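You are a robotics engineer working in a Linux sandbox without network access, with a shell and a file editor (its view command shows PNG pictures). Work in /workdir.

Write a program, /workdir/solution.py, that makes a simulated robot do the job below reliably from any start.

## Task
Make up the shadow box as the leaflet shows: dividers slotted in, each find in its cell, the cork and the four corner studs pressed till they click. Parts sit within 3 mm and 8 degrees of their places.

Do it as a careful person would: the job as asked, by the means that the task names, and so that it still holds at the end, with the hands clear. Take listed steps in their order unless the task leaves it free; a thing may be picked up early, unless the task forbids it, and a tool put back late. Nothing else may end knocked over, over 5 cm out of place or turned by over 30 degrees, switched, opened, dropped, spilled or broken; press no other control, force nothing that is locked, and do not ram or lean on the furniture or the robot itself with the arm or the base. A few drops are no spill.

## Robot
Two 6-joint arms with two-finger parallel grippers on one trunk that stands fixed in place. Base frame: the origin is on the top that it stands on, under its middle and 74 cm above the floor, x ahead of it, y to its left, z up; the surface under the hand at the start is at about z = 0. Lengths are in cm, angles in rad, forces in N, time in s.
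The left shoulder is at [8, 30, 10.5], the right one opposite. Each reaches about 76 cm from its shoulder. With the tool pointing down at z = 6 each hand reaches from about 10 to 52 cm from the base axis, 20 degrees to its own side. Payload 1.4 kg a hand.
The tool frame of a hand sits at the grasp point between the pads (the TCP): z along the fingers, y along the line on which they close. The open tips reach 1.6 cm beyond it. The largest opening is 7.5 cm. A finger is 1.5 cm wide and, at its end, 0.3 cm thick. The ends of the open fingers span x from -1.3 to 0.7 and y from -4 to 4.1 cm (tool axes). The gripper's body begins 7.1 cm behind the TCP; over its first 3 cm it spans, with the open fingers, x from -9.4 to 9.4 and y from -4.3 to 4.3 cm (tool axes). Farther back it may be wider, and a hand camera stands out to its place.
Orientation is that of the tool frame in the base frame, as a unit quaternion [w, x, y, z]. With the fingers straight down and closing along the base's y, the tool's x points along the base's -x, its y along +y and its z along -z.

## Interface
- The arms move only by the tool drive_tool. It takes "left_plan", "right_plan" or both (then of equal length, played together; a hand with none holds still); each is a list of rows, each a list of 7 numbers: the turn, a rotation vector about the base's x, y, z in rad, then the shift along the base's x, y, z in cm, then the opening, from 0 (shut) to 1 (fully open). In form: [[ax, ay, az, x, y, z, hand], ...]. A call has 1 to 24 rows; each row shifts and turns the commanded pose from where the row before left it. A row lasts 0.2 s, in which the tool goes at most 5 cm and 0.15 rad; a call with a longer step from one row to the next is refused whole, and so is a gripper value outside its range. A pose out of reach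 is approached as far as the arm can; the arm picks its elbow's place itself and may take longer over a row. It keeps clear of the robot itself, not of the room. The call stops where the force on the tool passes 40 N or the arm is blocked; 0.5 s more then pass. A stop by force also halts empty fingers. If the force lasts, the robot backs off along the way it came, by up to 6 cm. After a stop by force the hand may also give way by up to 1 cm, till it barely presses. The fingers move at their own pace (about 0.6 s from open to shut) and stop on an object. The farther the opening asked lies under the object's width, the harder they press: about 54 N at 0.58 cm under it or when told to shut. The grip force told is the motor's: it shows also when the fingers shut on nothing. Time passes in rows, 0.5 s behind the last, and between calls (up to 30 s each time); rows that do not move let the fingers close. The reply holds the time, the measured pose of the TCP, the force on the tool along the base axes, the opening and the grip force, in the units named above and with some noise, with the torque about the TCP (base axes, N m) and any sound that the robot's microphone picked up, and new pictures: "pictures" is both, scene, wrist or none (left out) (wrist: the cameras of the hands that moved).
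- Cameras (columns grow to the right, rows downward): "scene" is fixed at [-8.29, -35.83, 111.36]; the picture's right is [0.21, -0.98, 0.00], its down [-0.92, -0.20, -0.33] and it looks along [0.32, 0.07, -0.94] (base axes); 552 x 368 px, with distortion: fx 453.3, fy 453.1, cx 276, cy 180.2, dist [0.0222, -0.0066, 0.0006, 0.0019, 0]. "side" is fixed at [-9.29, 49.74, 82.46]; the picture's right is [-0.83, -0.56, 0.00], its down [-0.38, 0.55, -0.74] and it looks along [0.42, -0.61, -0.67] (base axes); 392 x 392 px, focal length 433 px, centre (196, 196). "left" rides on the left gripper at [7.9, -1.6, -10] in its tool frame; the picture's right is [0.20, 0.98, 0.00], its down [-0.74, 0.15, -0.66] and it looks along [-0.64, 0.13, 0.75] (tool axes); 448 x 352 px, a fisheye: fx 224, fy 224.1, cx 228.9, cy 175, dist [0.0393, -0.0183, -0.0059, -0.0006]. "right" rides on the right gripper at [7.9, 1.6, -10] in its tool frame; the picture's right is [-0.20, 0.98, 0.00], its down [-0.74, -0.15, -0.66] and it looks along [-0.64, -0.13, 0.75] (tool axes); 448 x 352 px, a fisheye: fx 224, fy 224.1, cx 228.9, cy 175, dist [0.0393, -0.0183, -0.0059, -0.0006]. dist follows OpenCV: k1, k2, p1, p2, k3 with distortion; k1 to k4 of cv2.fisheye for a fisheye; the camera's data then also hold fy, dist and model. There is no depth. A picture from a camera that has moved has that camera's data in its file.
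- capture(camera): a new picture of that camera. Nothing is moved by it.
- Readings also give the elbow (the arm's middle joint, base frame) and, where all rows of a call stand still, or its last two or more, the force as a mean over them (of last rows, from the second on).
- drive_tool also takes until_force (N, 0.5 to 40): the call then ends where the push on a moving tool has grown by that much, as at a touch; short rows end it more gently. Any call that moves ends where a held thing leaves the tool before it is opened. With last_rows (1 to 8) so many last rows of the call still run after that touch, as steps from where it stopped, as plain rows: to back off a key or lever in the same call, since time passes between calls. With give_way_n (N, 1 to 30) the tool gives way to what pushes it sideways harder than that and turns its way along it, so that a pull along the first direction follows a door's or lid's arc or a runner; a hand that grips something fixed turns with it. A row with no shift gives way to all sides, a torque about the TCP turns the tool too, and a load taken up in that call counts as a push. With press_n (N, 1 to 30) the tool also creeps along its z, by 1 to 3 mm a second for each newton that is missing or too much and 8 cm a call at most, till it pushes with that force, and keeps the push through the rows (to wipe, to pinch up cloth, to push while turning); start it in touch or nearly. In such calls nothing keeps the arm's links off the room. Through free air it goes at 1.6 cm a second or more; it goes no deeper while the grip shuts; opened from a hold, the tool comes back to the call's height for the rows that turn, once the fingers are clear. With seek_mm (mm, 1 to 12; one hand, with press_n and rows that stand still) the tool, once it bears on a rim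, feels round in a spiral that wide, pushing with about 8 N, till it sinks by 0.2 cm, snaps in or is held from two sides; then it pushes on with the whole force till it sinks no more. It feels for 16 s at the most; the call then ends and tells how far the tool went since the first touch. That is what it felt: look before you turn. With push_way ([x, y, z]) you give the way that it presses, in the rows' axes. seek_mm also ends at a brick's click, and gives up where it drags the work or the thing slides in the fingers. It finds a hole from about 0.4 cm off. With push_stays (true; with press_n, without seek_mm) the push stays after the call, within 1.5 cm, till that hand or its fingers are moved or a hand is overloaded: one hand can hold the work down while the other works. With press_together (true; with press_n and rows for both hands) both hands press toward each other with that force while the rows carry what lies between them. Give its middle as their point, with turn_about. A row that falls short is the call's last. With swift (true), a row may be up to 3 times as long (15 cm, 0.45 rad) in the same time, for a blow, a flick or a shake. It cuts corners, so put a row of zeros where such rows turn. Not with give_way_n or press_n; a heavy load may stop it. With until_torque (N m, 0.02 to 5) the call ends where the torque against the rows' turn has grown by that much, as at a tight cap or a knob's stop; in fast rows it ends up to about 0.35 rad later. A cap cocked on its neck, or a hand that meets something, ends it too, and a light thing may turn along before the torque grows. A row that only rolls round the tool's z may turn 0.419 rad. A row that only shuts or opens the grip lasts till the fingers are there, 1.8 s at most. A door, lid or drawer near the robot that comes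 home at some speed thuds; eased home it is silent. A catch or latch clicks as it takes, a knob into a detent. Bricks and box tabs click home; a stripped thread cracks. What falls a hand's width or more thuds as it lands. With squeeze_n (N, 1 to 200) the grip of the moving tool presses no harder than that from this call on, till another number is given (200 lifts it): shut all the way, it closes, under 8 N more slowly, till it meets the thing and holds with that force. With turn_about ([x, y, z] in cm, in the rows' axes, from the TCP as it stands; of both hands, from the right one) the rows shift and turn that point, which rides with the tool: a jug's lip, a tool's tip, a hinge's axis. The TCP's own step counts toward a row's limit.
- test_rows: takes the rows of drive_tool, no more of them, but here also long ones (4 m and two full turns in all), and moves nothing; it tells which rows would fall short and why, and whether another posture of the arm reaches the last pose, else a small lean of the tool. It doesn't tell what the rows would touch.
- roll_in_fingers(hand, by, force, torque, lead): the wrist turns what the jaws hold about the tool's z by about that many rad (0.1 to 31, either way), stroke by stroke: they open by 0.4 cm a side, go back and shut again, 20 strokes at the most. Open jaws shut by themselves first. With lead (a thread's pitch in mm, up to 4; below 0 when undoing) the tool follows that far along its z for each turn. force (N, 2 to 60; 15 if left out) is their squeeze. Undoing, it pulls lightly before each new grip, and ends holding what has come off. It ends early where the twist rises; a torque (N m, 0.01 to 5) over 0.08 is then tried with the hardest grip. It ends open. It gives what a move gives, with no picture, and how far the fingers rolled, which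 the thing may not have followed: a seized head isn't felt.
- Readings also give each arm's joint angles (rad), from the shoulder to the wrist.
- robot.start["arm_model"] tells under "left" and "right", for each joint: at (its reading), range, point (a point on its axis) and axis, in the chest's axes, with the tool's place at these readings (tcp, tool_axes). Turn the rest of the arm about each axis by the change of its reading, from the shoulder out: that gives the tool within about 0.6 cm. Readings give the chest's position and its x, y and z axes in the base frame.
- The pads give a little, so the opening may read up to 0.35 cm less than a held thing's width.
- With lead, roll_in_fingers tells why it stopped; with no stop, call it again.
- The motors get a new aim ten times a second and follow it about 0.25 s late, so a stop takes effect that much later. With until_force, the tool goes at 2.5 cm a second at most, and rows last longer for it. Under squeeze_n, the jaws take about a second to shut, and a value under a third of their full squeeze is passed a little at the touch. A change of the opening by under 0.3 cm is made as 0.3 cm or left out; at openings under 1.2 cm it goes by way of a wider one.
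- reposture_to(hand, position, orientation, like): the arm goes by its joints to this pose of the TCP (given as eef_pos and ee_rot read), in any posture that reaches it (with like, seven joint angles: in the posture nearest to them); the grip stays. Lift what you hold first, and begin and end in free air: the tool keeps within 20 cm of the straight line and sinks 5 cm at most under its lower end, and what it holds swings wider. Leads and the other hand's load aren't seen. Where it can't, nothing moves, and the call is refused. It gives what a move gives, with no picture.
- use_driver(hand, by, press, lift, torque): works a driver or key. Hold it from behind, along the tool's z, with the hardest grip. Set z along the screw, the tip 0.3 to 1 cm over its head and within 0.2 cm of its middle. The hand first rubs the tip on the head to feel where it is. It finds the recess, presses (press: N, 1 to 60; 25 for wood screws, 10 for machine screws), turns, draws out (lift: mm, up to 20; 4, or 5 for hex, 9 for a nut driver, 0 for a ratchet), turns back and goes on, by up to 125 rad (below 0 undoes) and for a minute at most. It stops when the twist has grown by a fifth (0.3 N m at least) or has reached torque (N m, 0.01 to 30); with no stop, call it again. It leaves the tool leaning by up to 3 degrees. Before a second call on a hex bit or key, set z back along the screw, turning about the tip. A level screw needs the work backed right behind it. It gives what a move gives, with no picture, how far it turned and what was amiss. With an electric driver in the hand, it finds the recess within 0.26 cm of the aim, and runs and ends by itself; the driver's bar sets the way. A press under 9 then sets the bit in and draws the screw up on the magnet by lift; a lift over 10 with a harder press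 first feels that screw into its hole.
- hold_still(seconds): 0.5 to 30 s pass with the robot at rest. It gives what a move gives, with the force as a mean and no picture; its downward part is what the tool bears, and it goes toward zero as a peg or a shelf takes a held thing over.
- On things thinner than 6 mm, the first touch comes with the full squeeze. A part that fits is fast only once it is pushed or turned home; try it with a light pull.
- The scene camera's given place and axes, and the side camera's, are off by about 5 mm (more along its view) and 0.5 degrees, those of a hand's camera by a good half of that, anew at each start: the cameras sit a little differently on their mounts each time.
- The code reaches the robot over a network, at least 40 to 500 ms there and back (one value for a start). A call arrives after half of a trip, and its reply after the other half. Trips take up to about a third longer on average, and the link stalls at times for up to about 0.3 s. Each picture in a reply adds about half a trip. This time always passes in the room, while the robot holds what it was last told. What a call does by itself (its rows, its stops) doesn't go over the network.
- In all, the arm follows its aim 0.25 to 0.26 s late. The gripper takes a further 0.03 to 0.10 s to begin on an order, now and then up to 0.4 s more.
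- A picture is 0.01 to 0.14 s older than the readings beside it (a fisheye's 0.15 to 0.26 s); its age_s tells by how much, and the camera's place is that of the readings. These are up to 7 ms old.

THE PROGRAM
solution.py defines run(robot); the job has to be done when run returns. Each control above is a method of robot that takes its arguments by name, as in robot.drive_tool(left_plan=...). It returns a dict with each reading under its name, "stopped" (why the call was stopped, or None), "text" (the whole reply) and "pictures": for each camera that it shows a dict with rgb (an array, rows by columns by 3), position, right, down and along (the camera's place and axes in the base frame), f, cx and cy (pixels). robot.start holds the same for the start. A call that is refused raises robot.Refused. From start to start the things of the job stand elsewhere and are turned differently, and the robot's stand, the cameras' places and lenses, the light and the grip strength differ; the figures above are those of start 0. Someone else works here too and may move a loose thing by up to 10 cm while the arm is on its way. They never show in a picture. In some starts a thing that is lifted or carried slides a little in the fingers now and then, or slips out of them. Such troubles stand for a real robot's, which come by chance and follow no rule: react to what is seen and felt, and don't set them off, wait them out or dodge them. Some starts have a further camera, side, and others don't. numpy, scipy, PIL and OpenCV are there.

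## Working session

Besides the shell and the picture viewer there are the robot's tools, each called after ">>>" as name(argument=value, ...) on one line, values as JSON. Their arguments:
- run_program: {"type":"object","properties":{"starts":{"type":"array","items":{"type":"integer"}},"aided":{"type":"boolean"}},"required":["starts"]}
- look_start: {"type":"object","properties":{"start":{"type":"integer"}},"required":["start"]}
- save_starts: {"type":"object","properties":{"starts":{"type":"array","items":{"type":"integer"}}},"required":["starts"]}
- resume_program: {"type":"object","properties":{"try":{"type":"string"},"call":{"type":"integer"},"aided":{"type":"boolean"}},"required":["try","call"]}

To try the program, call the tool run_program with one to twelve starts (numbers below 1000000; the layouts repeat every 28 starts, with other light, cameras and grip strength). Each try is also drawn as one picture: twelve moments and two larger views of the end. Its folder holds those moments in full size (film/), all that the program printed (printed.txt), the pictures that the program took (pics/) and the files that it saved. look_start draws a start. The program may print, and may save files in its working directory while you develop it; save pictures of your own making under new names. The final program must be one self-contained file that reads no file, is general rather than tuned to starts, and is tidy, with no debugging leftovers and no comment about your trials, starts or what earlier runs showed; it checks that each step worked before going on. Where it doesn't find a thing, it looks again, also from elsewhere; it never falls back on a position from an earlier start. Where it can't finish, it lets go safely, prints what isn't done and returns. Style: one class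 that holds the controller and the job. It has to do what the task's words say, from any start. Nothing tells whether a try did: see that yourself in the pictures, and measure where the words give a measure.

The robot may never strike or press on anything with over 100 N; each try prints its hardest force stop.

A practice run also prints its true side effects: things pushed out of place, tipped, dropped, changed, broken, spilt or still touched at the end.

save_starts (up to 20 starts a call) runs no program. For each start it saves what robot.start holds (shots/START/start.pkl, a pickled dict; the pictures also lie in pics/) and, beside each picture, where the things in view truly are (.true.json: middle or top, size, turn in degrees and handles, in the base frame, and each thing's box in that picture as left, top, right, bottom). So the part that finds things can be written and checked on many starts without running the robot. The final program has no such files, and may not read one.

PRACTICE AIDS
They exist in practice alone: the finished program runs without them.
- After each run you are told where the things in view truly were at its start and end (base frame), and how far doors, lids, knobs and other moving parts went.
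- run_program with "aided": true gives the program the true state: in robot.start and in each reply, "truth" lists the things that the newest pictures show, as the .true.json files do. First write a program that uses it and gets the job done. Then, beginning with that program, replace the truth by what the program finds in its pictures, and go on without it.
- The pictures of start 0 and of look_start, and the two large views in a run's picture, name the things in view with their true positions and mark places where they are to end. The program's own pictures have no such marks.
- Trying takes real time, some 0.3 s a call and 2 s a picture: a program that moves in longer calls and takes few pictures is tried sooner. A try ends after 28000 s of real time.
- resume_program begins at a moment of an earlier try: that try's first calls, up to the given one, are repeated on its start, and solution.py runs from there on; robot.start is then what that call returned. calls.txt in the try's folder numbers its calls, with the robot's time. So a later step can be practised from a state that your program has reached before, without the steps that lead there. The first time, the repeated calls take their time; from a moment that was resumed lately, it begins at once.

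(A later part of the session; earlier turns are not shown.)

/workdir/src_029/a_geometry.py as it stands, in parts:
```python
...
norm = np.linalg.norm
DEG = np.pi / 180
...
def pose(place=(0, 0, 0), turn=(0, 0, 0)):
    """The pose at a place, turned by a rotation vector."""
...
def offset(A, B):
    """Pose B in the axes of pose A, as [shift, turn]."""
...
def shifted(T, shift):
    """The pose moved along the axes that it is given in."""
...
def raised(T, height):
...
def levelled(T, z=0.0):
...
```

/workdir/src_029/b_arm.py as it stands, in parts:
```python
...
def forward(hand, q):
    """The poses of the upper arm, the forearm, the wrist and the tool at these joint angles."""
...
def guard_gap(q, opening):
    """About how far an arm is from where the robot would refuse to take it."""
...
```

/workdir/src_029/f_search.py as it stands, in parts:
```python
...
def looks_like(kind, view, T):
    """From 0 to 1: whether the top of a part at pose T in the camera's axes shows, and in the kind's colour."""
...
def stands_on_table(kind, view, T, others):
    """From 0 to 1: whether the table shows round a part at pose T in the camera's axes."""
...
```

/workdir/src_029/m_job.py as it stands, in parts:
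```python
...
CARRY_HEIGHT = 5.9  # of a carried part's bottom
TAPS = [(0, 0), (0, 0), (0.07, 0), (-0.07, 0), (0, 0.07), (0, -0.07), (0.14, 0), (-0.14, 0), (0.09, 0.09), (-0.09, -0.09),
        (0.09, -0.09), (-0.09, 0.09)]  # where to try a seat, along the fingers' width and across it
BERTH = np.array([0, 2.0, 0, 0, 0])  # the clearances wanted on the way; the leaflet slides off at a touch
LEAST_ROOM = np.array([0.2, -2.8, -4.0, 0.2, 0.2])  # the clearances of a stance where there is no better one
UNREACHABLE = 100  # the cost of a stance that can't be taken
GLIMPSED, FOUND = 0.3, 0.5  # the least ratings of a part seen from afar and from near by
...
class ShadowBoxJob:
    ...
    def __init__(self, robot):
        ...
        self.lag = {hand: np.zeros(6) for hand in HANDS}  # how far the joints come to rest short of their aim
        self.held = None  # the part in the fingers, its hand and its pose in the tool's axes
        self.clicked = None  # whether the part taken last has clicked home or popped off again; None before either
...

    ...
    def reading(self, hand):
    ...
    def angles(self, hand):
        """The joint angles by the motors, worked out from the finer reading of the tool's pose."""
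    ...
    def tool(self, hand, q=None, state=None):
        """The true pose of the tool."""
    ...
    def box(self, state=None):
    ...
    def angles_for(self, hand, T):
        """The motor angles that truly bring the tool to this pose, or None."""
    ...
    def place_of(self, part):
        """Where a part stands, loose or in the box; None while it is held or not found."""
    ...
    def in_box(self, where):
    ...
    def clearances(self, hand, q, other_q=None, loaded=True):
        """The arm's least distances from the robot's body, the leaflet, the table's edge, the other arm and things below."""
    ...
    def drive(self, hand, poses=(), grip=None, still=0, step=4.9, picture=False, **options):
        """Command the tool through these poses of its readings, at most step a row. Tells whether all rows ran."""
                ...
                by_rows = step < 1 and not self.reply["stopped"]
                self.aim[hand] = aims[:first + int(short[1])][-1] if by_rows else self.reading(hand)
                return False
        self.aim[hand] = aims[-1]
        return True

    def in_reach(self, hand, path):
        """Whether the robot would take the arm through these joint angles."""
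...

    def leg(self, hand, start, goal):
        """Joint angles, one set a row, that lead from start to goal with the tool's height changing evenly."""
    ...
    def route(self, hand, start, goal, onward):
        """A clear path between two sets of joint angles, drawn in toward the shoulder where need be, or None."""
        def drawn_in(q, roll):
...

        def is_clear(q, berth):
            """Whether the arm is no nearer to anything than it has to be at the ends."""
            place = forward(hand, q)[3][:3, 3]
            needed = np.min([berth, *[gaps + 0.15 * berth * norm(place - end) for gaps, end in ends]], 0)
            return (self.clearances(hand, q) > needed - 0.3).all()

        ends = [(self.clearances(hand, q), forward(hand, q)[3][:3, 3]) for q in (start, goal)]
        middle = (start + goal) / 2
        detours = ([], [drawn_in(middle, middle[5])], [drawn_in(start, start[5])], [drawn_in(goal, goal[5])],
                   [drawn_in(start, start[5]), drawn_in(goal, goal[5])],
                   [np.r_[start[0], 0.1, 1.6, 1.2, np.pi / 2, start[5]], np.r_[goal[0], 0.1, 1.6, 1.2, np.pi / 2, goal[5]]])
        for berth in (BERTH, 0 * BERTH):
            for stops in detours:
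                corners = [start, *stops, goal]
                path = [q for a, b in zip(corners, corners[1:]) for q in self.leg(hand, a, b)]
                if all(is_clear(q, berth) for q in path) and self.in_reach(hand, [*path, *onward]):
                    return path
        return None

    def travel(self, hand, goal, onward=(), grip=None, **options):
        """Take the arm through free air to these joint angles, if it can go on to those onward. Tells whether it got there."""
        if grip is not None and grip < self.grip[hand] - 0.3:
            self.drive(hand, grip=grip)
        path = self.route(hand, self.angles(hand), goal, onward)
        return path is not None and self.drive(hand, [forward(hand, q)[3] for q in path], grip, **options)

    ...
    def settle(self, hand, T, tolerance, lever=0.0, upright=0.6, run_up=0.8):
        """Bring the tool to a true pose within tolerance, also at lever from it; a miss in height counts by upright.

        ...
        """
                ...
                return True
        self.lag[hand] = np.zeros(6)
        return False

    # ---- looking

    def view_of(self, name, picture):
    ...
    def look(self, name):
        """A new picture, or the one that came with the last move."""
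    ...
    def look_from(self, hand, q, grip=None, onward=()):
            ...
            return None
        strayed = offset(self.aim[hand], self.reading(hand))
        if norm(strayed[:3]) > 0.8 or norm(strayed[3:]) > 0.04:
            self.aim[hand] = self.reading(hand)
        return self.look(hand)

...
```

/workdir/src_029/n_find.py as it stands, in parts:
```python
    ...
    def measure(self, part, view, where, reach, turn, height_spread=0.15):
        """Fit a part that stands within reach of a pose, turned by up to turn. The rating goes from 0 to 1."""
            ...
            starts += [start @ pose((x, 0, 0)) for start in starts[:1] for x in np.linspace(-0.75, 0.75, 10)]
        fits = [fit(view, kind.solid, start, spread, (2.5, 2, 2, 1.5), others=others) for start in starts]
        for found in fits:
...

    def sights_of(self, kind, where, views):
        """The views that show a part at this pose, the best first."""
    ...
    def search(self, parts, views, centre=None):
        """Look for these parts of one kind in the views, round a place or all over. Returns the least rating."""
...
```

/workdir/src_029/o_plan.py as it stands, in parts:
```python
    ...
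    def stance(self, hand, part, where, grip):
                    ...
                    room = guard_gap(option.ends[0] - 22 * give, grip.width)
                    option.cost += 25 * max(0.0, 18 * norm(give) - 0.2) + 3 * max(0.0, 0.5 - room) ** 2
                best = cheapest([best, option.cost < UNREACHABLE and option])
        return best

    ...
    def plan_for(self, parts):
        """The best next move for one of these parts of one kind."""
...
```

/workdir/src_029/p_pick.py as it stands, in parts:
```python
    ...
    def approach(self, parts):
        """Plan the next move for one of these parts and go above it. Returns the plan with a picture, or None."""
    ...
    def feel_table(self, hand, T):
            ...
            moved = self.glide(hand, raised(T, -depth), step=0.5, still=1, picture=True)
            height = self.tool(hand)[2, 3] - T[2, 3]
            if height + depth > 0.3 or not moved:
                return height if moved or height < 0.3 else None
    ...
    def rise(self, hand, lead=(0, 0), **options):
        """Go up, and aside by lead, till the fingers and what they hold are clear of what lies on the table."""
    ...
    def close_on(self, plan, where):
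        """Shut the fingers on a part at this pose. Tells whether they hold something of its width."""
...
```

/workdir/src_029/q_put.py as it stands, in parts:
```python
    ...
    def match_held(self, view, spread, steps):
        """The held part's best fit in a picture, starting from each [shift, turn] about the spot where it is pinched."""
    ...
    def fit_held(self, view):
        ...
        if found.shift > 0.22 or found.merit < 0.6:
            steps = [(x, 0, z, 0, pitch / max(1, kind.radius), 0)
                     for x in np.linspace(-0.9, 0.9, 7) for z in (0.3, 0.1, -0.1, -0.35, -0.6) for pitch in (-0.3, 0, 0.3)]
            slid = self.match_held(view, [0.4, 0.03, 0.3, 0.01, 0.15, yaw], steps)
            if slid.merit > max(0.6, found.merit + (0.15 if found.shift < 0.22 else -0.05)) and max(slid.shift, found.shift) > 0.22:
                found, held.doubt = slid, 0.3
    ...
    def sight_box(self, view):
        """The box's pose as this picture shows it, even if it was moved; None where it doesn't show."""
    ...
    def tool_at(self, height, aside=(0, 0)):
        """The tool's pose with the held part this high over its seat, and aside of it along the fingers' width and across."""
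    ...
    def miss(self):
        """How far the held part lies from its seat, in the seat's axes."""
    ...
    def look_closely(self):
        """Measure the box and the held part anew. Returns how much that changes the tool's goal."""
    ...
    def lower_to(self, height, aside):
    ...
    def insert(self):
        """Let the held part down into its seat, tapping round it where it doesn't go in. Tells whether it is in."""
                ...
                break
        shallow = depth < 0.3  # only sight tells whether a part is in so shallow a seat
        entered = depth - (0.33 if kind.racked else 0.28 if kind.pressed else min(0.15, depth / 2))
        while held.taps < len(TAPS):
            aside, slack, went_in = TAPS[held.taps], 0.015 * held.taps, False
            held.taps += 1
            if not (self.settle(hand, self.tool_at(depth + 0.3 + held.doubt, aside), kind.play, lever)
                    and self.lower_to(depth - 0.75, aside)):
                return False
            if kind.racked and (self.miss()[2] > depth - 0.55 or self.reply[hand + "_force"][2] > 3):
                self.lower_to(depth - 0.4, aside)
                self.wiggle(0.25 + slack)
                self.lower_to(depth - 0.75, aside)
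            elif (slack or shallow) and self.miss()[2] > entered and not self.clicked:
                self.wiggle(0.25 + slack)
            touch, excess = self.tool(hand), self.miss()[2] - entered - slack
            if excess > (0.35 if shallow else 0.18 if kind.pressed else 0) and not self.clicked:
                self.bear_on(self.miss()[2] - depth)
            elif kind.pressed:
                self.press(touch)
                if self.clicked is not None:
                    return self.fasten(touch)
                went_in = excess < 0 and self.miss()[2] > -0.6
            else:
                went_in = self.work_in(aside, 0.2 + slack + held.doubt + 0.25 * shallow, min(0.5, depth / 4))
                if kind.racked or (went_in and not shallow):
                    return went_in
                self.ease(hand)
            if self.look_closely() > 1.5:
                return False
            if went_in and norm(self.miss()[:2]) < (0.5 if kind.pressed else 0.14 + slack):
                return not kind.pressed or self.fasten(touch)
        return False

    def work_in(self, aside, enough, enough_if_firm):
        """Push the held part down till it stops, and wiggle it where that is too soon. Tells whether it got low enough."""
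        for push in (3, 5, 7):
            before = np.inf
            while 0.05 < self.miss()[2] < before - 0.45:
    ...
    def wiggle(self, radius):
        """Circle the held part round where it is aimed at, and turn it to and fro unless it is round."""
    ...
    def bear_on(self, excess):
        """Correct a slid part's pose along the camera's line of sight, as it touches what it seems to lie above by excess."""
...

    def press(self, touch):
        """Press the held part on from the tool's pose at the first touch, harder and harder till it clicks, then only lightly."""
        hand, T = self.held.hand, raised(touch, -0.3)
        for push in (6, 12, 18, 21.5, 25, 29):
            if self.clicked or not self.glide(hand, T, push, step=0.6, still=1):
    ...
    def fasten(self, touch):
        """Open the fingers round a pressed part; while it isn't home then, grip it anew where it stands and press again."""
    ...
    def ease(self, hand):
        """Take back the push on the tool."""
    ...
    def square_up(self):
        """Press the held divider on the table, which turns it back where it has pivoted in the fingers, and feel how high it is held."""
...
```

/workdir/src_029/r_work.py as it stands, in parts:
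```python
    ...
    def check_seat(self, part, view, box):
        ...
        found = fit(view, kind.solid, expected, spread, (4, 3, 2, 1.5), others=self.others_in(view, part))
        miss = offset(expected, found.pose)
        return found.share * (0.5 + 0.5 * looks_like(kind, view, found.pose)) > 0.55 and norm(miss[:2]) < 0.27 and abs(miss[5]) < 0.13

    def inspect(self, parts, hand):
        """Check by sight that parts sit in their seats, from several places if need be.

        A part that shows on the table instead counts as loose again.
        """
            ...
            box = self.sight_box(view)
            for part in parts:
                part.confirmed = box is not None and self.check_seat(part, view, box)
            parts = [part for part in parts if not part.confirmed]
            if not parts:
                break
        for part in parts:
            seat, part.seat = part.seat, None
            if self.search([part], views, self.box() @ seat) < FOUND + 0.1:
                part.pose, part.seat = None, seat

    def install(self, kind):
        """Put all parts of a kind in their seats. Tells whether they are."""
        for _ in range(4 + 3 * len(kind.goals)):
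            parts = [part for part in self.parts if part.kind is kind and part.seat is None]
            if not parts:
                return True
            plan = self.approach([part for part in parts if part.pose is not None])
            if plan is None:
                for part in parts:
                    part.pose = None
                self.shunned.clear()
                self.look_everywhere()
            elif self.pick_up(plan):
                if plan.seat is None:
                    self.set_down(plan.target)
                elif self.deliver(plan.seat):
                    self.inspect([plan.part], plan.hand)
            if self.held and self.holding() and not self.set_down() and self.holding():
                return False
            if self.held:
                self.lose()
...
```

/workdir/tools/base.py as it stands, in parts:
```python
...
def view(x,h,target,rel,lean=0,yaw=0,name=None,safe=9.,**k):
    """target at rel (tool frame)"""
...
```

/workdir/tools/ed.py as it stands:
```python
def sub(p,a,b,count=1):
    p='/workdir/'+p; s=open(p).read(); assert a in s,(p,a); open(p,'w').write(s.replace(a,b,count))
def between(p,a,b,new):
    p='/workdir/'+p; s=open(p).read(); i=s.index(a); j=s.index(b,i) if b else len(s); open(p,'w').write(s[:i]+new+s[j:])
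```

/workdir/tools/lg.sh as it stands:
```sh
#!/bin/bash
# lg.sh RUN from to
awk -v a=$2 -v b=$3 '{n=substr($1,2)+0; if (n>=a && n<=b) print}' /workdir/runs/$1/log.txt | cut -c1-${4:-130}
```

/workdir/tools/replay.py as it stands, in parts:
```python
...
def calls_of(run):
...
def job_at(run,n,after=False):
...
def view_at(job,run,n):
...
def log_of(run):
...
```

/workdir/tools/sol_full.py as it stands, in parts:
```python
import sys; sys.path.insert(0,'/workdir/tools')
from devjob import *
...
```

```bash
cd /workdir && cat > /tmp/w/e1.py <<'EOF'
import sys; sys.path.insert(0,'/workdir/tools')
from ed import *
# 1
sub('src/q_put.py','''            steps = [(x, 0, z, 0, pitch / max(1, kind.radius), 0)
                     for x in np.linspace(-0.9, 0.9, 7) for z in (0.3, 0.1, -0.1, -0.35, -0.6) for pitch in (-0.3, 0, 0.3)]
            slid = self.match_held(view, [0.4, 0.03, 0.3, 0.01, 0.15, yaw], steps)
''','''            steps = [(x, 0, z, 0, pitch / kind.radius, 0) for x in np.linspace(-0.9, 0.9, 7) for z in (0.3, 0.1, -0.1, -0.35, -0.6)
                     for pitch in ((-0.3, 0, 0.3) if kind.racked else (0,))]
            slid = self.match_held(view, [0.4, 0.03, 0.3, 0.01, 0.15 if kind.racked else 0.04, yaw], steps)
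''')
between('src/q_put.py','''        shallow = depth < 0.3''','''    def work_in(''','''        shallow = depth < 0.3  # only sight tells whether a part is in so shallow a seat
        while held.taps < len(TAPS):
            aside, slack, went_in = TAPS[held.taps] * (2 if kind.pressed else 1), 0.015 * held.taps, False
            held.taps += 1
            if not (self.settle(hand, self.tool_at(depth + 0.3 + held.doubt, aside), kind.play, lever)
                    and self.lower_to(depth - 0.75, aside)):
                return False
            entered, height = depth - (0.33 if kind.racked else 0.28 if kind.pressed else min(0.15, depth / 2)), self.miss()[2]
            if kind.racked and (height > depth - 0.55 or self.reply[hand + "_force"][2] > 3):
                self.lower_to(depth - 0.4, aside)
                self.wiggle(0.25 + slack)
                self.lower_to(depth - 0.75, aside)
                entered = np.clip(height - 0.2, depth - 0.62, entered)
            elif (slack or shallow) and height > entered and not self.clicked:
                self.wiggle(0.25 + slack)
            touch, excess = self.tool(hand), self.miss()[2] - entered - slack
            if excess > (0.35 if shallow else 0.18 if kind.pressed else 0) and not self.clicked:
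                self.bear_on(self.miss()[2] - depth)
            elif kind.pressed:
                self.press(touch, hard=excess < 0)
                if self.clicked is not None:
                    return self.fasten(touch)
                went_in = excess < 0 and self.miss()[2] > -0.6
                if not went_in and self.tool(hand)[2, 3] < touch[2, 3] - 0.2:
                    held.taps = len(TAPS)  # it has slid in the fingers and has to be taken anew
            else:
                went_in = self.work_in(aside, 0.2 + slack + held.doubt + 0.25 * shallow, min(0.5, depth / 4))
                if kind.racked or (went_in and not shallow and norm(self.miss()[:2]) < 0.45):
                    return went_in
                self.ease(hand)
            if self.look_closely() > 1.5:
                return False
            if went_in and norm(self.miss()[:2]) < (0.5 if kind.pressed else 0.14 + slack if shallow else 0.3):
                return not kind.pressed or self.fasten(touch)
        return False

''')
sub('src/m_job.py','''TAPS = [(0, 0), (0, 0), (0.07, 0), (-0.07, 0), (0, 0.07), (0, -0.07), (0.14, 0), (-0.14, 0), (0.09, 0.09), (-0.09, -0.09),
        (0.09, -0.09), (-0.09, 0.09)]  # where to try a seat, along the fingers' width and across it''',
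'''TAPS = np.array([(0, 0), (0, 0), (0.07, 0), (-0.07, 0), (0, 0.07), (0, -0.07), (0.14, 0), (-0.14, 0), (0.09, 0.09), (-0.09, -0.09),
                 (0.09, -0.09), (-0.09, 0.09)])  # where to try a seat, along the fingers' width and across it''')
sub('src/q_put.py','''    def press(self, touch):''','''    def press(self, touch, hard=True):''')
sub('src/q_put.py','''        for push in (6, 12, 18, 21.5, 25, 29):''','''        for push in (6, 12, 18, 21.5, 25, 29) if hard else (6, 12, 18):''')
# 4 stance price
sub('src/o_plan.py','''                    option.cost += 25 * max(0.0, 18 * norm(give) - 0.2) + 3 * max(0.0, 0.5 - room) ** 2
''','''                    option.cost += 25 * max(0.0, 18 * norm(give) - 0.2) + 3 * max(0.0, 0.5 - room) ** 2
                    option.cost += 5 * (norm(option.low[:2, 2]) > np.sin(25 * DEG))
''')
# 2
between('src/n_find.py','''        fits = [fit(view, kind.solid, start, spread, (2.5, 2, 2, 1.5), others=others) for start in starts]''','''    def sights_of(''','''
        def rated(start):
            found = fit(view, kind.solid, start, spread, (2.5, 2, 2, 1.5), others=others)
            found.rating, found.place = found.share * looks_like(kind, view, found.pose), view.camera @ found.pose
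            if not kind.racked and not self.in_box(where):
                found.rating *= stands_on_table(kind, view, found.pose, others)
            return found

        best = max(map(rated, starts), key=lambda found: found.rating, default=Record(rating=0.0, place=where))
        if kind.radius > 10 and best.rating:  # it looks alike from notch to notch
            rival = max((rated(best.pose @ pose((x, 0, 0))) for x in (-6, 6)), key=lambda found: found.rating * found.count)
            if rival.rating * rival.count > 1.15 * best.rating * best.count:
                return rival
        return best

''')
# 5
sub('src/m_job.py','''        self.held = None  # the part''','''        self.adrift = set()  # the hands whose aim is unsure after a move that fell short
        self.held = None  # the part''')
sub('src/m_job.py','''                self.aim[hand] = aims[:first + int(short[1])][-1] if by_rows else self.reading(hand)
''','''                self.aim[hand] = aims[:first + int(short[1])][-1] if by_rows else self.reading(hand)
                self.adrift.add(hand)
''')
sub('src/m_job.py','''    def in_reach(self, hand, path):''','''    def anchor(self, hand):
        """In free air, have the robot aim at the pose in which the arm stands."""
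        with contextlib.suppress(self.robot.Refused):
            self.reply = self.robot.reposture_to(hand=hand, position=self.reply[hand + "_eef_pos"], orientation=self.reply[hand + "_ee_rot"],
                                                 like=self.reply[hand + "_joint angles"])
        self.aim[hand], self.lag[hand] = self.reading(hand), np.zeros(6)
        self.adrift.discard(hand)

    def in_reach(self, hand, path):''')
sub('src/m_job.py','''        if grip is not None and grip < self.grip[hand] - 0.3:
            self.drive(hand, grip=grip)
''','''        if hand in self.adrift:
            self.anchor(hand)
        if grip is not None and grip < self.grip[hand] - 0.3:
            self.drive(hand, grip=grip)
''')
sub('src/m_job.py','''        self.lag[hand] = np.zeros(6)
        return False

    # ---- looking''','''        self.lag[hand] = np.zeros(6)
        self.adrift.add(hand)
        return False

    # ---- looking''')
sub('src/m_job.py','''        strayed = offset(self.aim[hand], self.reading(hand))
        if norm(strayed[:3]) > 0.8 or norm(strayed[3:]) > 0.04:
            self.aim[hand] = self.reading(hand)
        return self.look(hand)''','''        view, strayed = self.look(hand), offset(self.aim[hand], self.reading(hand))
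        if norm(strayed[:3]) > 0.8 or norm(strayed[3:]) > 0.04:
            self.anchor(hand)
        return view''')
# 6
sub('src/p_pick.py','''            height = self.tool(hand)[2, 3] - T[2, 3]
            if height + depth > 0.3 or not moved:''','''            height, borne = self.tool(hand)[2, 3] - T[2, 3], self.reply[hand + "_force"][2] > 2
            if height + depth > (0.3 if borne or depth > 1 else 0.85) or not moved:''')
EOF
python /tmp/w/e1.py && head -30 src/a_geometry.py && cat /tmp/w/t8.py && cat tools/dev.py | head -60; cat runs/030*/printed.txt | head -40
```

```text
"""Make up the shadow box: slot in the dividers, set each find in its cell, press in the cork and the studs.

The hand cameras do the measuring. Each arm is calibrated against the box, each part is fitted as a
solid model on the table, in the fingers and in its place, and the soft arm is servoed onto the target.
Lengths are in cm and angles in rad; poses are 4 x 4 matrices.
"""
import re
from functools import lru_cache
from types import SimpleNamespace as Record

import cv2
import numpy as np
from scipy.ndimage import gaussian_filter1d
from scipy.optimize import linear_sum_assignment

cv2.setNumThreads(1)
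norm = np.linalg.norm
DEG = np.pi / 180
HANDS = ("left", "right")
OTHER = {"left": "right", "right": "left"}


# ---------------------------------------------------------------------------------------------- poses

def pose(place=(0, 0, 0), turn=(0, 0, 0)):
    """The pose at a place, turned by a rotation vector."""
    T = np.eye(4)
    T[:3, :3] = cv2.Rodrigues(np.array(turn, float))[0]
    T[:3, 3] = place
    return T
import sys; sys.path.insert(0,'/workdir/tools')
from replay import *
np.set_printoptions(precision=2,suppress=True,linewidth=150)
run='029_start139'; job=job_at(run,439); C=calls_of(run); job.reply=C[441][2]; job.stances={}; job.shunned=[]
part=[p for p in job.parts if p.seat is None][0]
plan=job.plan_for([part]); h=plan.hand; st=plan.pick
print(plan.cost,st.low[:3,:3],st.lift,st.ends)
goal=job.angles_for(h,shifted(st.low,st.lift)); start=job.angles(h); print('start',start,job.clearances(h,start),'goal',goal,job.clearances(h,goal),guard_gap(goal,2.5))
def drawn_in(q, roll): return np.array([q[0], -0.12, 1.85, 1.41, np.pi / 2, roll])
for stops in ([],[drawn_in(goal,goal[5])]):
    c=[start,*stops,goal]; path=[q for a,b in zip(c,c[1:]) for q in job.leg(h,a,b)]
    for q in path[-9:]: print(forward(h,q)[3][:3,3],job.clearances(h,q),'%.2f'%guard_gap(q,2.5))
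    print()
# dev helpers: recording robot wrapper and replay
from lib import *
class Rec:
    """wraps the robot, logs calls and replies (with pictures) to calls.pkl"""
    def __init__(s,robot):
        s.r=robot; s.Refused=robot.Refused; s.f=open('calls.pkl','wb'); s.start=robot.start; s.n=0; s.truth={}
        pickle.dump(('start',{},robot.start),s.f); s.f.flush()
    def __getattr__(s,name):
        def call(**k):
            r=getattr(s.r,name)(**k); s.n+=1; pickle.dump((name,k,r),s.f); s.f.flush(); return r
        return call
def calls(path):
    f=open(path,'rb'); out=[]
    while True:
        try: out.append(pickle.load(f))
        except (EOFError,pickle.UnpicklingError): return out
class Fake:
    """kinematic stand-in that returns the start pictures"""
    class Refused(Exception): pass
    def __init__(s,n):
        s.start=pickle.load(open(f'/workdir/shots/{n}/start.pkl','rb')); s.pics=dict(s.start['pictures']); s.d=dict(s.start); s.t=0
        s.T={h:pose_from_reading(s.d[h+'_eef_pos'],s.d[h+'_ee_rot']) for h in HANDS}
    def drive_tool(s,pictures=None,**k):
        from scipy.spatial.transform import Rotation as R
        for h in HANDS:
            for r in k.get(h+'_plan',[]):
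                assert norm(r[:3])<=.15 and norm(r[3:6])<=5
                T=s.T[h].copy(); T[:3,:3]=pose(turn=r[:3])[:3,:3]@T[:3,:3]; T[:3,3]+=r[3:6]; s.T[h]=T; s.t+=.2
                if joint_margin(joints_for(h,T))<0: print('LIMIT',h,joints_for(h,T))
            s.d[h+'_eef_pos']=s.T[h][:3,3].tolist(); s.d[h+'_ee_rot']=np.roll(R.from_matrix(s.T[h][:3,:3]).as_quat(),1).tolist()
        s.t+=.8
        return {**s.d,'time':s.t,'stopped':None,'text':'','pictures':dict(s.pics) if pictures else {}}
    def capture(s,camera): return {'pictures':dict(s.pics)}
class Replay:
    """returns the recorded replies in order, whatever is asked"""
    class Refused(Exception): pass
        s.c=calls(path); s.start=s.c[0][2]; s.i=0
    def __getattr__(s,name):
        def call(**k):
            s.i+=1
            assert s.c[s.i][0]==name,(s.i,s.c[s.i][0],name)
            return s.c[s.i][2]
        return call
def load_views(run):
    """a job with all recorded pictures as views (uncalibrated)"""
    R=Replay(f'/workdir/runs/{run}/calls.pkl'); job=ShadowBoxJob(R); job.views=[]
    for i,(name,k,r) in enumerate(R.c):
        if name!='capture': job.reply=r
        for n,p in (r.get('pictures') or {}).items():
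            v=job.view_of(n,p); v.call=i; v.name=n; v.truth=r.get('truth'); v.reply=job.reply; job.views.append(v)
    job.calls=R.c
    return job
def bgr(view): return np.clip(view.image,0,255).astype(np.uint8)[...,::-1].copy()
def calibrated(run,fresh=False):
    job=load_views(run); f=f'/workdir/runs/{run}/cal.pkl'
    if os.path.exists(f) and not fresh: job.state,job.covariance,job.leaflet,job.table=pickle.load(open(f,'rb'))
    else:
        allv=job.views; job.views=allv[:23]; job.map_room(); box=find_box(job.views); job.state[BOX_STATE]=*box[:2,3],yaw_of(box),0
        job.views=allv; job.calibrate(); job.views=allv[:23]; job.map_room(); job.views=allv
first [0.07 -0.15 -0.12] [2 8 2] [1 0 1] t1.6
before mean [-2 0 3 -2 1 -1] half [5 7 3 5 5 7]
reposture [0.13 0.02 0.10] [-2 -8 -4] [0 1 0] t5.6
time: 5.6|left_eef_pos: [34.13, 32.02, 14.1]|left_ee_rot: [0 None
after repost mean [2 1 -3 4 1 1] half [7 4 8 -0 7 8]
False t_joint angles: [0.007, 0.452, 0.0, 1.285, 1.429, 1.567, 0.007]|right_elbow: [19.5, -29.89, 34.2]|left joints allow a turn about the tool's z of: [2.094, -2.269]|chest position: [-0.0, 0.03, 10.5]|chest axes: [[1.0, 0.0, 0.0], [0.0, 1.0, 0.0], [0.0, 0.0, 1.0]]
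back [0.03 -0.08 0.05] [-2 2 -0] [2 1 1] t11.4
after out of reach mean [3 -3 -2 5 8 -3] half [7 4 9 -2 7 6]
reposture [-0.06 0.06 0.16] [0 -4 -6] [-1 1 0] t15.4
after repost mean [-1 -1 6 -5 2 2] half [4 7 4 5 3 2]
offset mean [14 -28 18 11 5 17] half [5 4 7 2 6 6]
reposture [0.01 0.01 0.01] [0 -2 0] [0 0 0] t23.9
after repost to reading mean [3 1 -1 4 3 5] half [6 6 4 4 3 6]
far mean [-3 -10 8 5 -1 -5] half [5 11 -4 9 6 4]
reposture [0.00 0.01 -0.01] [-2 2 -1] [2 -1 0] t33.3
far after mean [2 -3 5 -1 1 1] half [5 8 8 -0 3 2]
```

```bash
cd /workdir && cat > /tmp/w/e2.py <<'EOF'
import sys; sys.path.insert(0,'/workdir/tools')
from ed import *
sub('src/a_geometry.py','import re\n','import contextlib\nimport re\n')
between('src/m_job.py','''        def drawn_in(q, roll):''','''    def travel(''','''        def is_clear(q, berth):
            """Whether the arm is no nearer to anything than it has to be at the ends."""
            place = forward(hand, q)[3][:3, 3]
            needed = np.min([berth, *[gaps + 0.15 * np.maximum(berth, 0) * norm(place - end) for gaps, end in ends]], 0)
            return (self.clearances(hand, q) > needed - 0.3).all()

        ends = [(self.clearances(hand, q), forward(hand, q)[3][:3, 3]) for q in (start, goal)]
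        detours = [[]] + [[np.r_[q[0], bend, np.pi / 2, q[5]] for q in stops] for bend in BENDS
                          for stops in ([(start + goal) / 2], [start], [goal], [start, goal])]
        paths = [[q for a, b in zip([start, *stops], [*stops, goal]) for q in self.leg(hand, a, b)] for stops in detours[:1]]
        for berth in BERTHS:
            for stops in detours:
                path = [q for a, b in zip([start, *stops], [*stops, goal]) for q in self.leg(hand, a, b)]
                if all(is_clear(q, berth) for q in path) and self.in_reach(hand, [*path, *onward]):
                    return path
        return None

''')
sub('src/m_job.py','''        paths = [[q for a, b in zip([start, *stops], [*stops, goal]) for q in self.leg(hand, a, b)] for stops in detours[:1]]
''','')
sub('src/m_job.py','''BERTH = np.array([0, 2.0, 0, 0, 0])  # the clearances wanted on the way; the leaflet slides off at a touch
''','''BERTHS = np.array([(0, 2, 0, 0, 0), (0, 0, 0, 0, 0), (0, -1, -2.5, 0, 0)])  # the clearances on the way, from ample to scant
BENDS = (-0.12, 1.85, 1.41), (0.1, 1.6, 1.2), (-0.05, 2.05, 1.41), (-0.35, 1.6, 0.9)  # of an arm that is drawn in
''')
EOF
python /tmp/w/e2.py && cat > /tmp/w/t8b.py <<'EOF'
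import sys; sys.path.insert(0,'/workdir/tools')
from replay import *
import time
np.set_printoptions(precision=2,suppress=True,linewidth=150)
run='029_start139'; job=job_at(run,439); C=calls_of(run); job.reply=C[441][2]; job.stances={}; job.shunned=[]
part=[p for p in job.parts if p.seat is None][0]
plan=job.plan_for([part]); h=plan.hand; st=plan.pick
print(plan.cost,plan.seat is None)
goal=job.angles_for(h,shifted(st.low,st.lift)); start=job.angles(h)
n=[0]
def ir(h,p): n[0]+=1; return True
job.in_reach=ir
t=time.time(); path=job.route(h,start,goal,()); print(time.time()-t,path and len(path),n)
print(np.min([job.clearances(h,q) for q in path],0),min(guard_gap(q,2.5) for q in path))
job.in_reach=lambda h,p:(n.__setitem__(0,n[0]+1),False)[1]
t=time.time(); path=job.route(h,start,goal,()); print(time.time()-t,n)
EOF
python /tmp/w/t8b.py; grep -n "test_rows" -c runs/029_start139/calls.txt; grep -h "test_rows" runs/029_start1{08,09}/calls.txt | head -3
```

```text
7.674653058363475 True
0.5249302387237549 20 [1]
[ 2.23  2.93 -0.83 43.56  6.  ] 1.6291102873970633
0.5455915927886963 [3]
286grep: runs/029_start108/calls.txt: No such file or directory
grep: runs/029_start109/calls.txt: No such file or directory
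```

```bash
cd /workdir && cat > /tmp/w/e3.py <<'EOF'
import sys; sys.path.insert(0,'/workdir/tools')
from ed import *
between('src/m_job.py','''        for berth in BERTHS:
            for stops in detours:''','''    def travel(''','''        refused = []
        for berth in BERTHS:
            for index, stops in enumerate(detours):
                path = [q for a, b in zip([start, *stops], [*stops, goal]) for q in self.leg(hand, a, b)]
                if index not in refused and all(is_clear(q, berth) for q in path):
                    if self.in_reach(hand, [*path, *onward]):
                        return path
                    refused.append(index)
        return None

''')
between('src/r_work.py','''        for part in parts:
            seat, part.seat = part.seat, None''','''    def install(''','''        for part in parts:
            seat, part.seat = part.seat, None
            if self.search([part], views, self.box() @ seat) < FOUND + 0.1:
                part.pose = self.find_astray(part, self.box() @ seat, views)
                part.seat = seat if part.pose is None else None

    def find_astray(self, part, seat, views):
        """The pose of a part that two views show askew on its seat or beside it; else None."""
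        found = [self.measure(part, view, seat, 2.5, np.pi if part.kind.radius < 3 else 0.1)
                 for view in self.sights_of(part.kind, seat, views)[:4]]
        places = [each.place for each in sorted(found, key=lambda each: -each.rating) if each.rating > FOUND]
        if part.kind.racked or sum(norm(place[:2, 3] - places[0][:2, 3]) < 0.4 for place in places) < 2:
            return None
        miss = min((abs(offset(seat @ spin, places[0])) for spin in part.kind.spins), key=lambda each: each[5])
        return levelled(places[0], seat[2, 3]) if norm(miss[:2]) > 0.35 or miss[5] > 0.15 else None

    def take_out(self, part):
        """Lift a divider that isn't seen to sit right out of the box, and square it up in the fingers."""
        where = raised(self.place_of(part), 0.4)
        part.pose, part.seat = where, None
        plan = self.approach([part])
        if plan and self.settle(plan.hand, where @ plan.grip, 0.15) and self.close_on(plan, where):
            part.pose = None
            self.rise(plan.hand, step=0.9)
            self.square_up()
        elif plan:
            self.drive(plan.hand, grip=plan.pick.opening)
            self.rise(plan.hand)

''')
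sub('src/r_work.py','''                    self.inspect([plan.part], plan.hand)
''','''                    self.inspect([plan.part], plan.hand)
                    if kind.racked and plan.part.seat is not None and not plan.part.confirmed:
                        self.take_out(plan.part)
''')
sub('src/r_work.py','''        A part that shows on the table instead counts as loose again.''','''        A part that shows elsewhere counts as loose again.''')
sub('src/r_work.py','''        found = [self.measure(part, view, seat, 2.5, np.pi if part.kind.radius < 3 else 0.1)
                 for view in self.sights_of(part.kind, seat, views)[:4]]''','''        found = [self.measure(part, view, seat, 2.5, np.pi) for view in self.sights_of(part.kind, seat, views)[:4]]''')
sub('src/r_work.py','''        if part.kind.racked or sum(norm''','''        if sum(norm''')
sub('src/r_work.py','''                part.pose = self.find_astray(part, self.box() @ seat, views)''','''                part.pose = None if part.kind.racked else self.find_astray(part, self.box() @ seat, views)''')
EOF
python /tmp/w/e3.py; python /tmp/w/t8b.py; grep -n "UNSEEN\|MISPLACED" runs/029_start*/log.txt | cut -c1-150 | awk -F: '{print $1,$3}' | cut -c10-120 | head -70
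```

```text
7.674653058363475 True
0.5253589153289795 20 [1]
[ 2.23  2.93 -0.83 43.56  6.  ] 1.6291102873970633
0.5507395267486572 [3]
start112/log.txt #465 t876 UNSEEN short divider rating 0.00 share 0.00 n 0 [0.00 0.00 0.00] [0 0 0]
start112/log.txt #465 t876 UNSEEN red spool rating 0.00 share 0.00 n 0 [0.00 0.00 0.00] [0 0 0]
start112/log.txt #465 t876 UNSEEN small bead rating 0.00 share 0.00 n 0 [0.00 0.00 0.00] [0 0 0]
start112/log.txt #465 t876 UNSEEN domino rating 0.00 share 0.00 n 0 [0.00 0.00 0.00] [0 0 0]
start112/log.txt #465 t876 UNSEEN mask rating 0.51 share 1.00 n 8 [-0.00 0.03 0.00] [0 -0 16]
start112/log.txt #465 t876 UNSEEN corner stud rating 0.00 share 0.00 n 0 [0.00 0.00 0.00] [0 0 0]
start112/log.txt #465 t876 UNSEEN corner stud rating 0.00 share 0.00 n 0 [0.00 0.00 0.00] [0 0 0]
start112/log.txt #467 t880 UNSEEN corner stud rating 0.00 share 0.00 n 0 [0.00 0.00 0.00] [0 0 0]
start112/log.txt #469 t886 UNSEEN corner stud rating 0.00 share 0.00 n 0 [0.00 0.00 0.00] [0 0 0]
start113/log.txt #76 t173 UNSEEN long divider rating 0.87 share 0.87 n 155 [0.13 0.26 -0.01] [106 -4 -2]
start113/log.txt #155 t309 UNSEEN short divider rating 1.00 share 1.00 n 48 [0.08 -0.29 -0.00] [-95 -1 -2]
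start113/log.txt #481 t849 UNSEEN short divider rating 0.00 share 0.00 n 0 [0.00 0.00 0.00] [0 0 0]
start113/log.txt #481 t849 UNSEEN red spool rating 0.00 share 0.00 n 0 [0.00 0.00 0.00] [0 0 0]
start113/log.txt #481 t849 UNSEEN small bead rating 0.00 share 0.00 n 0 [0.00 0.00 0.00] [0 0 0]
start113/log.txt #481 t849 UNSEEN corner stud rating 0.00 share 0.00 n 0 [0.00 0.00 0.00] [0 0 0]
start113/log.txt #481 t849 UNSEEN corner stud rating 0.00 share 0.00 n 0 [0.00 0.00 0.00] [0 0 0]
start113/log.txt #483 t852 UNSEEN corner stud rating 0.00 share 0.00 n 0 [0.00 0.00 0.00] [0 0 0]
start113/log.txt #483 t852 UNSEEN corner stud rating 0.00 share 0.00 n 0 [0.00 0.00 0.00] [0 0 0]
start113/log.txt #485 t858 UNSEEN corner stud rating 0.00 share 0.00 n 0 [0.00 0.00 0.00] [0 0 0]
start113/log.txt #488 t865 UNSEEN corner stud rating 0.00 share 0.00 n 0 [0.00 0.00 0.00] [0 0 0]
start114/log.txt #497 t856 UNSEEN corner stud rating 0.42 share 0.42 n 8 [0.22 0.09 -0.00] [-2 3 0]
start114/log.txt #552 t940 UNSEEN short divider rating 0.00 share 0.00 n 0 [0.00 0.00 0.00] [0 0 0]
start114/log.txt #552 t940 UNSEEN teal spool rating 0.00 share 0.00 n 0 [0.00 0.00 0.00] [0 0 0]
start114/log.txt #552 t940 UNSEEN red spool rating 0.00 share 0.00 n 0 [0.00 0.00 0.00] [0 0 0]
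start114/log.txt #552 t940 UNSEEN small bead rating 0.00 share 0.00 n 0 [0.00 0.00 0.00] [0 0 0]
start114/log.txt #552 t940 UNSEEN thimble rating 0.00 share 0.00 n 0 [0.00 0.00 0.00] [0 0 0]
start114/log.txt #552 t940 UNSEEN domino rating 0.00 share 0.00 n 0 [0.00 0.00 0.00] [0 0 0]
start114/log.txt #552 t940 UNSEEN mask rating 0.00 share 0.00 n 0 [0.00 0.00 0.00] [0 0 0]
start114/log.txt #552 t940 UNSEEN corner stud rating 0.00 share 0.00 n 0 [0.00 0.00 0.00] [0 0 0]
start114/log.txt #552 t940 UNSEEN corner stud rating 0.00 share 0.00 n 0 [0.00 0.00 0.00] [0 0 0]
start114/log.txt #552 t940 UNSEEN corner stud rating 0.00 share 0.00 n 0 [0.00 0.00 0.00] [0 0 0]
start114/log.txt #554 t944 UNSEEN red spool rating 0.49 share 0.90 n 27 [0.01 -0.00 -0.00] [5 3 0]
start114/log.txt #554 t944 UNSEEN corner stud rating 0.00 share 0.00 n 0 [0.00 0.00 0.00] [0 0 0]
start114/log.txt #556 t950 UNSEEN corner stud rating 0.00 share 0.00 n 0 [0.00 0.00 0.00] [0 0 0]
start114/log.txt #558 t953 UNSEEN corner stud rating 0.00 share 0.00 n 0 [0.00 0.00 0.00] [0 0 0]
start114/log.txt #560 t958 UNSEEN corner stud rating 0.00 share 0.00 n 0 [0.00 0.00 0.00] [0 0 0]
start115/log.txt #239 t488 UNSEEN long divider rating 0.42 share 0.42 n 68 [-0.01 0.04 -0.00] [15 -18 12]
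start115/log.txt #241 t492 UNSEEN long divider rating 0.41 share 0.41 n 80 [-0.21 -0.16 0.00] [-33 -15 -6]
start115/log.txt #243 t495 UNSEEN long divider rating 0.43 share 0.43 n 81 [-0.10 -0.04 0.01] [-39 38 13]
start115/log.txt #245 t500 UNSEEN long divider rating 0.39 share 0.39 n 77 [-0.03 -0.14 -0.01] [-52 -9 -0]
start115/log.txt #248 t507 UNSEEN long divider rating 0.46 share 0.46 n 80 [-0.03 -0.09 0.00] [-45 12 4]
start115/log.txt #252 t518 UNSEEN long divider rating 0.35 share 0.35 n 62 [0.04 -0.15 -0.00] [-40 2 -3]
start115/log.txt #255 t525 UNSEEN long divider rating 0.37 share 0.37 n 74 [0.07 -0.25 -0.01] [-13 9 -8]
start115/log.txt #257 t530 UNSEEN long divider rating 0.41 share 0.41 n 52 [-0.13 -0.23 0.00] [-1 27 12]
start115/log.txt #259 t535 UNSEEN long divider rating 0.39 share 0.39 n 71 [-0.08 -0.19 -0.00] [-27 -15 1]
start115/log.txt #259 t535 MISPLACED long divider False
start116/log.txt #522 t898 UNSEEN short divider rating 0.00 share 0.00 n 0 [0.00 0.00 0.00] [0 0 0]
start116/log.txt #522 t898 UNSEEN short divider rating 0.00 share 0.00 n 0 [0.00 0.00 0.00] [0 0 0]
start116/log.txt #522 t898 UNSEEN cork rating 0.00 share 0.00 n 0 [0.00 0.00 0.00] [0 0 0]
start116/log.txt #522 t898 UNSEEN teal spool rating 0.00 share 0.00 n 0 [0.00 0.00 0.00] [0 0 0]
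start116/log.txt #522 t898 UNSEEN small cog rating 0.00 share 0.00 n 0 [0.00 0.00 0.00] [0 0 0]
start116/log.txt #522 t898 UNSEEN thimble rating 0.00 share 0.00 n 0 [0.00 0.00 0.00] [0 0 0]
start116/log.txt #522 t898 UNSEEN domino rating 0.00 share 0.00 n 0 [0.00 0.00 0.00] [0 0 0]
start116/log.txt #522 t898 UNSEEN mask rating 0.53 share 1.00 n 13 [-0.06 0.10 0.00] [-2 0 20]
start116/log.txt #522 t898 UNSEEN corner stud rating 0.00 share 0.00 n 0 [0.00 0.00 0.00] [0 0 0]
start116/log.txt #522 t898 UNSEEN corner stud rating 0.00 share 0.00 n 0 [0.00 0.00 0.00] [0 0 0]
start117/log.txt #77 t182 UNSEEN long divider rating 0.88 share 0.88 n 169 [0.12 -0.26 -0.05] [-90 -10 -1]
start117/log.txt #179 t354 UNSEEN bottle rating 0.40 share 0.67 n 60 [0.11 0.06 -0.01] [-17 -7 0]
start117/log.txt #518 t955 UNSEEN cork rating 0.00 share 0.00 n 0 [0.00 0.00 0.00] [0 0 0]
start117/log.txt #518 t955 UNSEEN small cog rating 0.43 share 0.59 n 10 [0.09 -0.05 0.01] [-1 -1 26]
start117/log.txt #518 t955 UNSEEN corner stud rating 0.00 share 0.00 n 0 [0.00 0.00 0.00] [0 0 0]
start118/log.txt #493 t843 UNSEEN short divider rating 0.00 share 0.00 n 0 [0.00 0.00 0.00] [0 0 0]
start118/log.txt #493 t843 UNSEEN short divider rating 0.00 share 0.00 n 0 [0.00 0.00 0.00] [0 0 0]
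start118/log.txt #493 t843 UNSEEN teal spool rating 0.00 share 0.00 n 0 [0.00 0.00 0.00] [0 0 0]
start118/log.txt #493 t843 UNSEEN red spool rating 0.00 share 0.00 n 0 [0.00 0.00 0.00] [0 0 0]
start118/log.txt #493 t843 UNSEEN small bead rating 0.00 share 0.00 n 0 [0.00 0.00 0.00] [0 0 0]
start118/log.txt #493 t843 UNSEEN thimble rating 0.00 share 0.00 n 0 [0.00 0.00 0.00] [0 0 0]
start118/log.txt #493 t843 UNSEEN domino rating 0.00 share 0.00 n 0 [0.00 0.00 0.00] [0 0 0]
start118/log.txt #493 t843 UNSEEN mask rating 0.00 share 0.00 n 0 [0.00 0.00 0.00] [0 0 0]
start118/log.txt #493 t843 UNSEEN corner stud rating 0.00 share 0.00 n 0 [0.00 0.00 0.00] [0 0 0]
```

```bash
cd /workdir && cat > /tmp/w/e4.py <<'EOF'
import sys; sys.path.insert(0,'/workdir/tools')
from ed import *
sub('src/r_work.py','''        miss = offset(expected, found.pose)
''','''        upper = pose((0, 0, 0.6 * kind.height))
        miss = offset(expected @ upper, found.pose @ upper)
''')
EOF
python /tmp/w/e4.py; tools/lg.sh runs/029_start115 45 75 170 | head -40; grep -n "MISPLACED\|insert\|PLAN" runs/029_start124/log.txt | tail -22 | cut -c1-150
```

```text
579:#594 t1222 insert True miss [-0.08 0.02 -0.01] 4
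584:#597 t1226 PLAN corner stud left lean 20  cost 3.5 w1.2/3.2 lead 0 gap 17.0 from [52 9] to [13 -20] 
593:#609 t1251 PLAN corner stud left lean 30  cost 4.0 w1.2/3.2 lead 0 gap 19.1 from [53 9] to [13 -20] 
617:#631 t1298  WIGGLE insert miss [-0.19 -0.22 0.54] -1
623:#635 t1308  WIGGLE insert miss [-0.19 -0.31 0.52] 2
629:#641 t1322  WIGGLE insert miss [-0.10 -0.29 0.54] 1
635:#646 t1334  WIGGLE insert miss [-0.14 -0.21 0.52] -2
641:#652 t1348  WIGGLE insert miss [-0.19 -0.37 0.55] -2
647:#657 t1360  WIGGLE insert miss [-0.04 -0.30 0.54] -1
659:#668 t1386  WIGGLE insert miss [-0.01 -0.41 0.13] -1
694:#715 t1490 insert True miss [-0.05 -0.16 0.29] -10
715:#739 t1550 MISPLACED corner stud False
755:#761 t1610 MISPLACED corner stud [11.97 -23.08 0.00]
756:#761 t1610 PLAN corner stud right lean 10  cost 3.3 w1.2/2.5 lead 3 gap 1.0 from [12 -23] to [13 -20] 
761:#772 t1636 PLAN corner stud left lean 20  cost 3.0 w1.2/3.2 lead 0 gap 16.5 from [46 18] to [13 -20] 
766:#783 t1667 PLAN corner stud right lean 10  cost 1.7 w1.2/3.2 lead 0 gap 1.6 from [8 -9] to [13 -20] 
771:#793 t1693 PLAN corner stud left lean 30  cost 3.8 w1.2/3.2 lead 0 gap 18.5 from [52 9] to [13 -20] 
776:#802 t1715 PLAN corner stud left lean 20  cost 3.0 w1.2/3.2 lead 0 gap 17.5 from [42 9] to [13 -20] 
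781:#810 t1738 PLAN corner stud left lean 20  cost 3.1 w1.2/3.2 lead 0 gap 17.5 from [46 18] to [13 -20] 
786:#818 t1760 PLAN corner stud left lean 20  cost 3.1 w1.2/3.2 lead 0 gap 17.7 from [46 18] to [13 -20] 
791:#826 t1781 PLAN corner stud left lean 20  cost 3.3 w1.2/3.2 lead 0 gap 18.1 from [46 18] to [13 -20] 
796:#834 t1802 PLAN corner stud left lean 20  cost 3.3 w1.2/3.2 lead 0 gap 18.2 from [46 18] to [13 -20] awk: fatal: cannot open file `/workdir/runs/runs/029_start115/log.txt' for reading: No such file or directory
```

```bash
cd /workdir && tools/lg.sh 029_start115 45 75 150 | head -24; cat > /tmp/w/t11.py <<'EOF'
import sys; sys.path.insert(0,'/workdir/tools')
from replay import *
np.set_printoptions(precision=2,suppress=True,linewidth=150)
run='029_start124'; job=job_at(run,715); C=calls_of(run)
part=job.held.part; job.held=None
seat=min(part.kind.goals,key=lambda g:norm((job.box()@g)[:2,3]-(13,-20)))
views=[]
for n in range(717,740):
    if C[n][2].get('pictures'):
        v=view_at(job,run,n); job.sight_box(v); views.append(v)
S=job.box()@seat
print(len(views),S[:3,3])
for v in job.sights_of(part.kind,S,views)[:5]:
    m=job.measure(part,v,S,2.5,np.pi); print('%.2f'%m.rating,m.place[:3,3])
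r=job.find_astray(part,S,views); print(r is not None and r[:3,3])
EOF
python /tmp/w/t11.py
```

```text
#50 t101 calibrate True 9 [27.88 15.38 4.72 -0.01]
#50 t101 STOCK missing []
#50 t101 PLAN long divider left lean 0 hold 1.5 cost 1.4 w0.4/2.4 lead 0 gap 9.1 from [23 38] to [28 15] 
#55 t142  measure long divider 0.63 [-0.05 -0.10 0.09 0.00]
#56 t144  settle True n 1 err [-0.00 0.09 0.11] 
#58 t146  settle True n 1 err [-0.01 -0.01 0.03] 
#59 t147  close True 0.31 50.8 [-0.02 0.00 -0.05]
#60 t150  glide rise  err [-0.08 -0.01 -0.43] F [1 -1 -1] 
#60 t150  held merit 0.59 0.71 [0.10 0.02 0.00] [-1 -1 -4]  
#60 t150 pick True
#63 t158  box share 0.79 n 434 [0.05 -0.06 -0.00] [-7 -4 -2]
#63 t158  held merit 0.56 0.61 [0.05 -0.00 -0.01] [-3 3 2]  
#64 t161  settle True n 1 err [-0.07 -0.05 -0.10] miss [-0.05 0.09 2.83] -3
#65 t161  box share 0.80 n 434 [-0.03 0.05 -0.03] [-7 -5 3]
#65 t161  held merit 0.61 [-0.20 0.01 0.01] [1 -7 0]  miss [-0.32 0.16 2.85] -8
#67 t165  settle True n 2 err [0.01 0.03 0.01] miss [0.01 -0.01 2.78] 4
#68 t166  glide lower_to  err [-0.04 -0.01 0.50] F [0 -0 4] miss [-0.02 0.03 2.23] -2
#69 t168  glide lower_to  err [-0.03 0.01 0.17] F [-1 0 1] miss [0.00 0.02 2.25] -2
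#70 t172  WIGGLE insert miss [-0.07 -0.05 2.17] -5
#71 t174  glide lower_to  err [0.06 -0.05 0.43] F [0 0 4] miss [-0.07 -0.07 2.15] -5
#71 t174  BLOCKED excess -0.33 miss [-0.07 -0.07 2.15] -5
#72 t174  box share 0.82 n 439 [0.04 0.02 -0.03] [-5 -4 -1]
#72 t174  held merit 0.68 [0.12 -0.00 0.02] [0 -11 -1]  miss [0.08 -0.06 2.14] -4
#75 t180  settle True n 3 err [-0.01 -0.04 0.08] miss [-0.03 0.01 2.86] -1
9 [ 12.99 -20.27   3.23]
0.83 [ 13.89 -19.41   3.27]
0.70 [ 13.23 -19.9    3.23]
0.82 [ 13.78 -19.48   3.27]
0.00 [ 12.99 -20.27   3.23]
0.74 [ 13.13 -19.22   3.22]
[ 13.89 -19.41   3.23]
```

```bash
cd /workdir && cat > /tmp/w/t12.py <<'EOF'
import sys; sys.path.insert(0,'/workdir/tools')
from replay import *
np.set_printoptions(precision=2,suppress=True,linewidth=150)
for run in sorted(glob.glob('/workdir/runs/029_start*')):
    run=run.split('/')[-1]
    L=log_of(run); n=[n for n,t,k,h in L if t.startswith('measure long divider')][0]
    job=job_at(run,n); v=view_at(job,run,n); part=job.parts[0]
    out=[]
    for dx in (0,-6,6):
        m=job.measure(part,v,part.pose@pose((dx,0,0)),2.0,0.08); out.append('%5.2f %.2f n%3d'%(offset(part.pose,m.place)[0],m.rating,getattr(m,'count',0)))
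    print(run,n,' | '.join(out),flush=True)
EOF
python /tmp/w/t12.py
```

```text
029_start112 46 -0.01 0.83 n113 | -5.91 0.79 n123 |  0.54 0.72 n 98
029_start113 54 -0.08 0.84 n133 | -0.08 0.83 n132 | -0.03 0.76 n120
029_start114 57  0.15 0.81 n149 |  0.16 0.80 n149 |  0.15 0.80 n149
029_start115 55  6.04 0.77 n108 | -5.82 0.67 n 89 |  6.04 0.77 n108
029_start116 54  0.00 0.80 n133 |  0.01 0.79 n133 | -0.03 0.78 n130
029_start117 55  0.19 0.78 n156 |  0.20 0.78 n156 |  0.19 0.78 n156
029_start118 54  0.13 0.72 n133 |  0.14 0.73 n135 |  6.01 0.63 n137
029_start119 52  0.05 0.78 n124 |  0.06 0.77 n123 | -0.45 0.62 n101
029_start121 53  0.11 0.81 n151 |  0.10 0.78 n142 |  0.10 0.81 n150
029_start124 52  0.31 0.78 n 83 | -5.69 0.72 n 83 |  0.30 0.76 n 81
029_start132 54  0.04 0.79 n139 |  0.05 0.80 n138 |  0.03 0.80 n139
029_start139 49  0.22 0.69 n132 | -6.29 0.65 n109 |  0.52 0.68 n129
```

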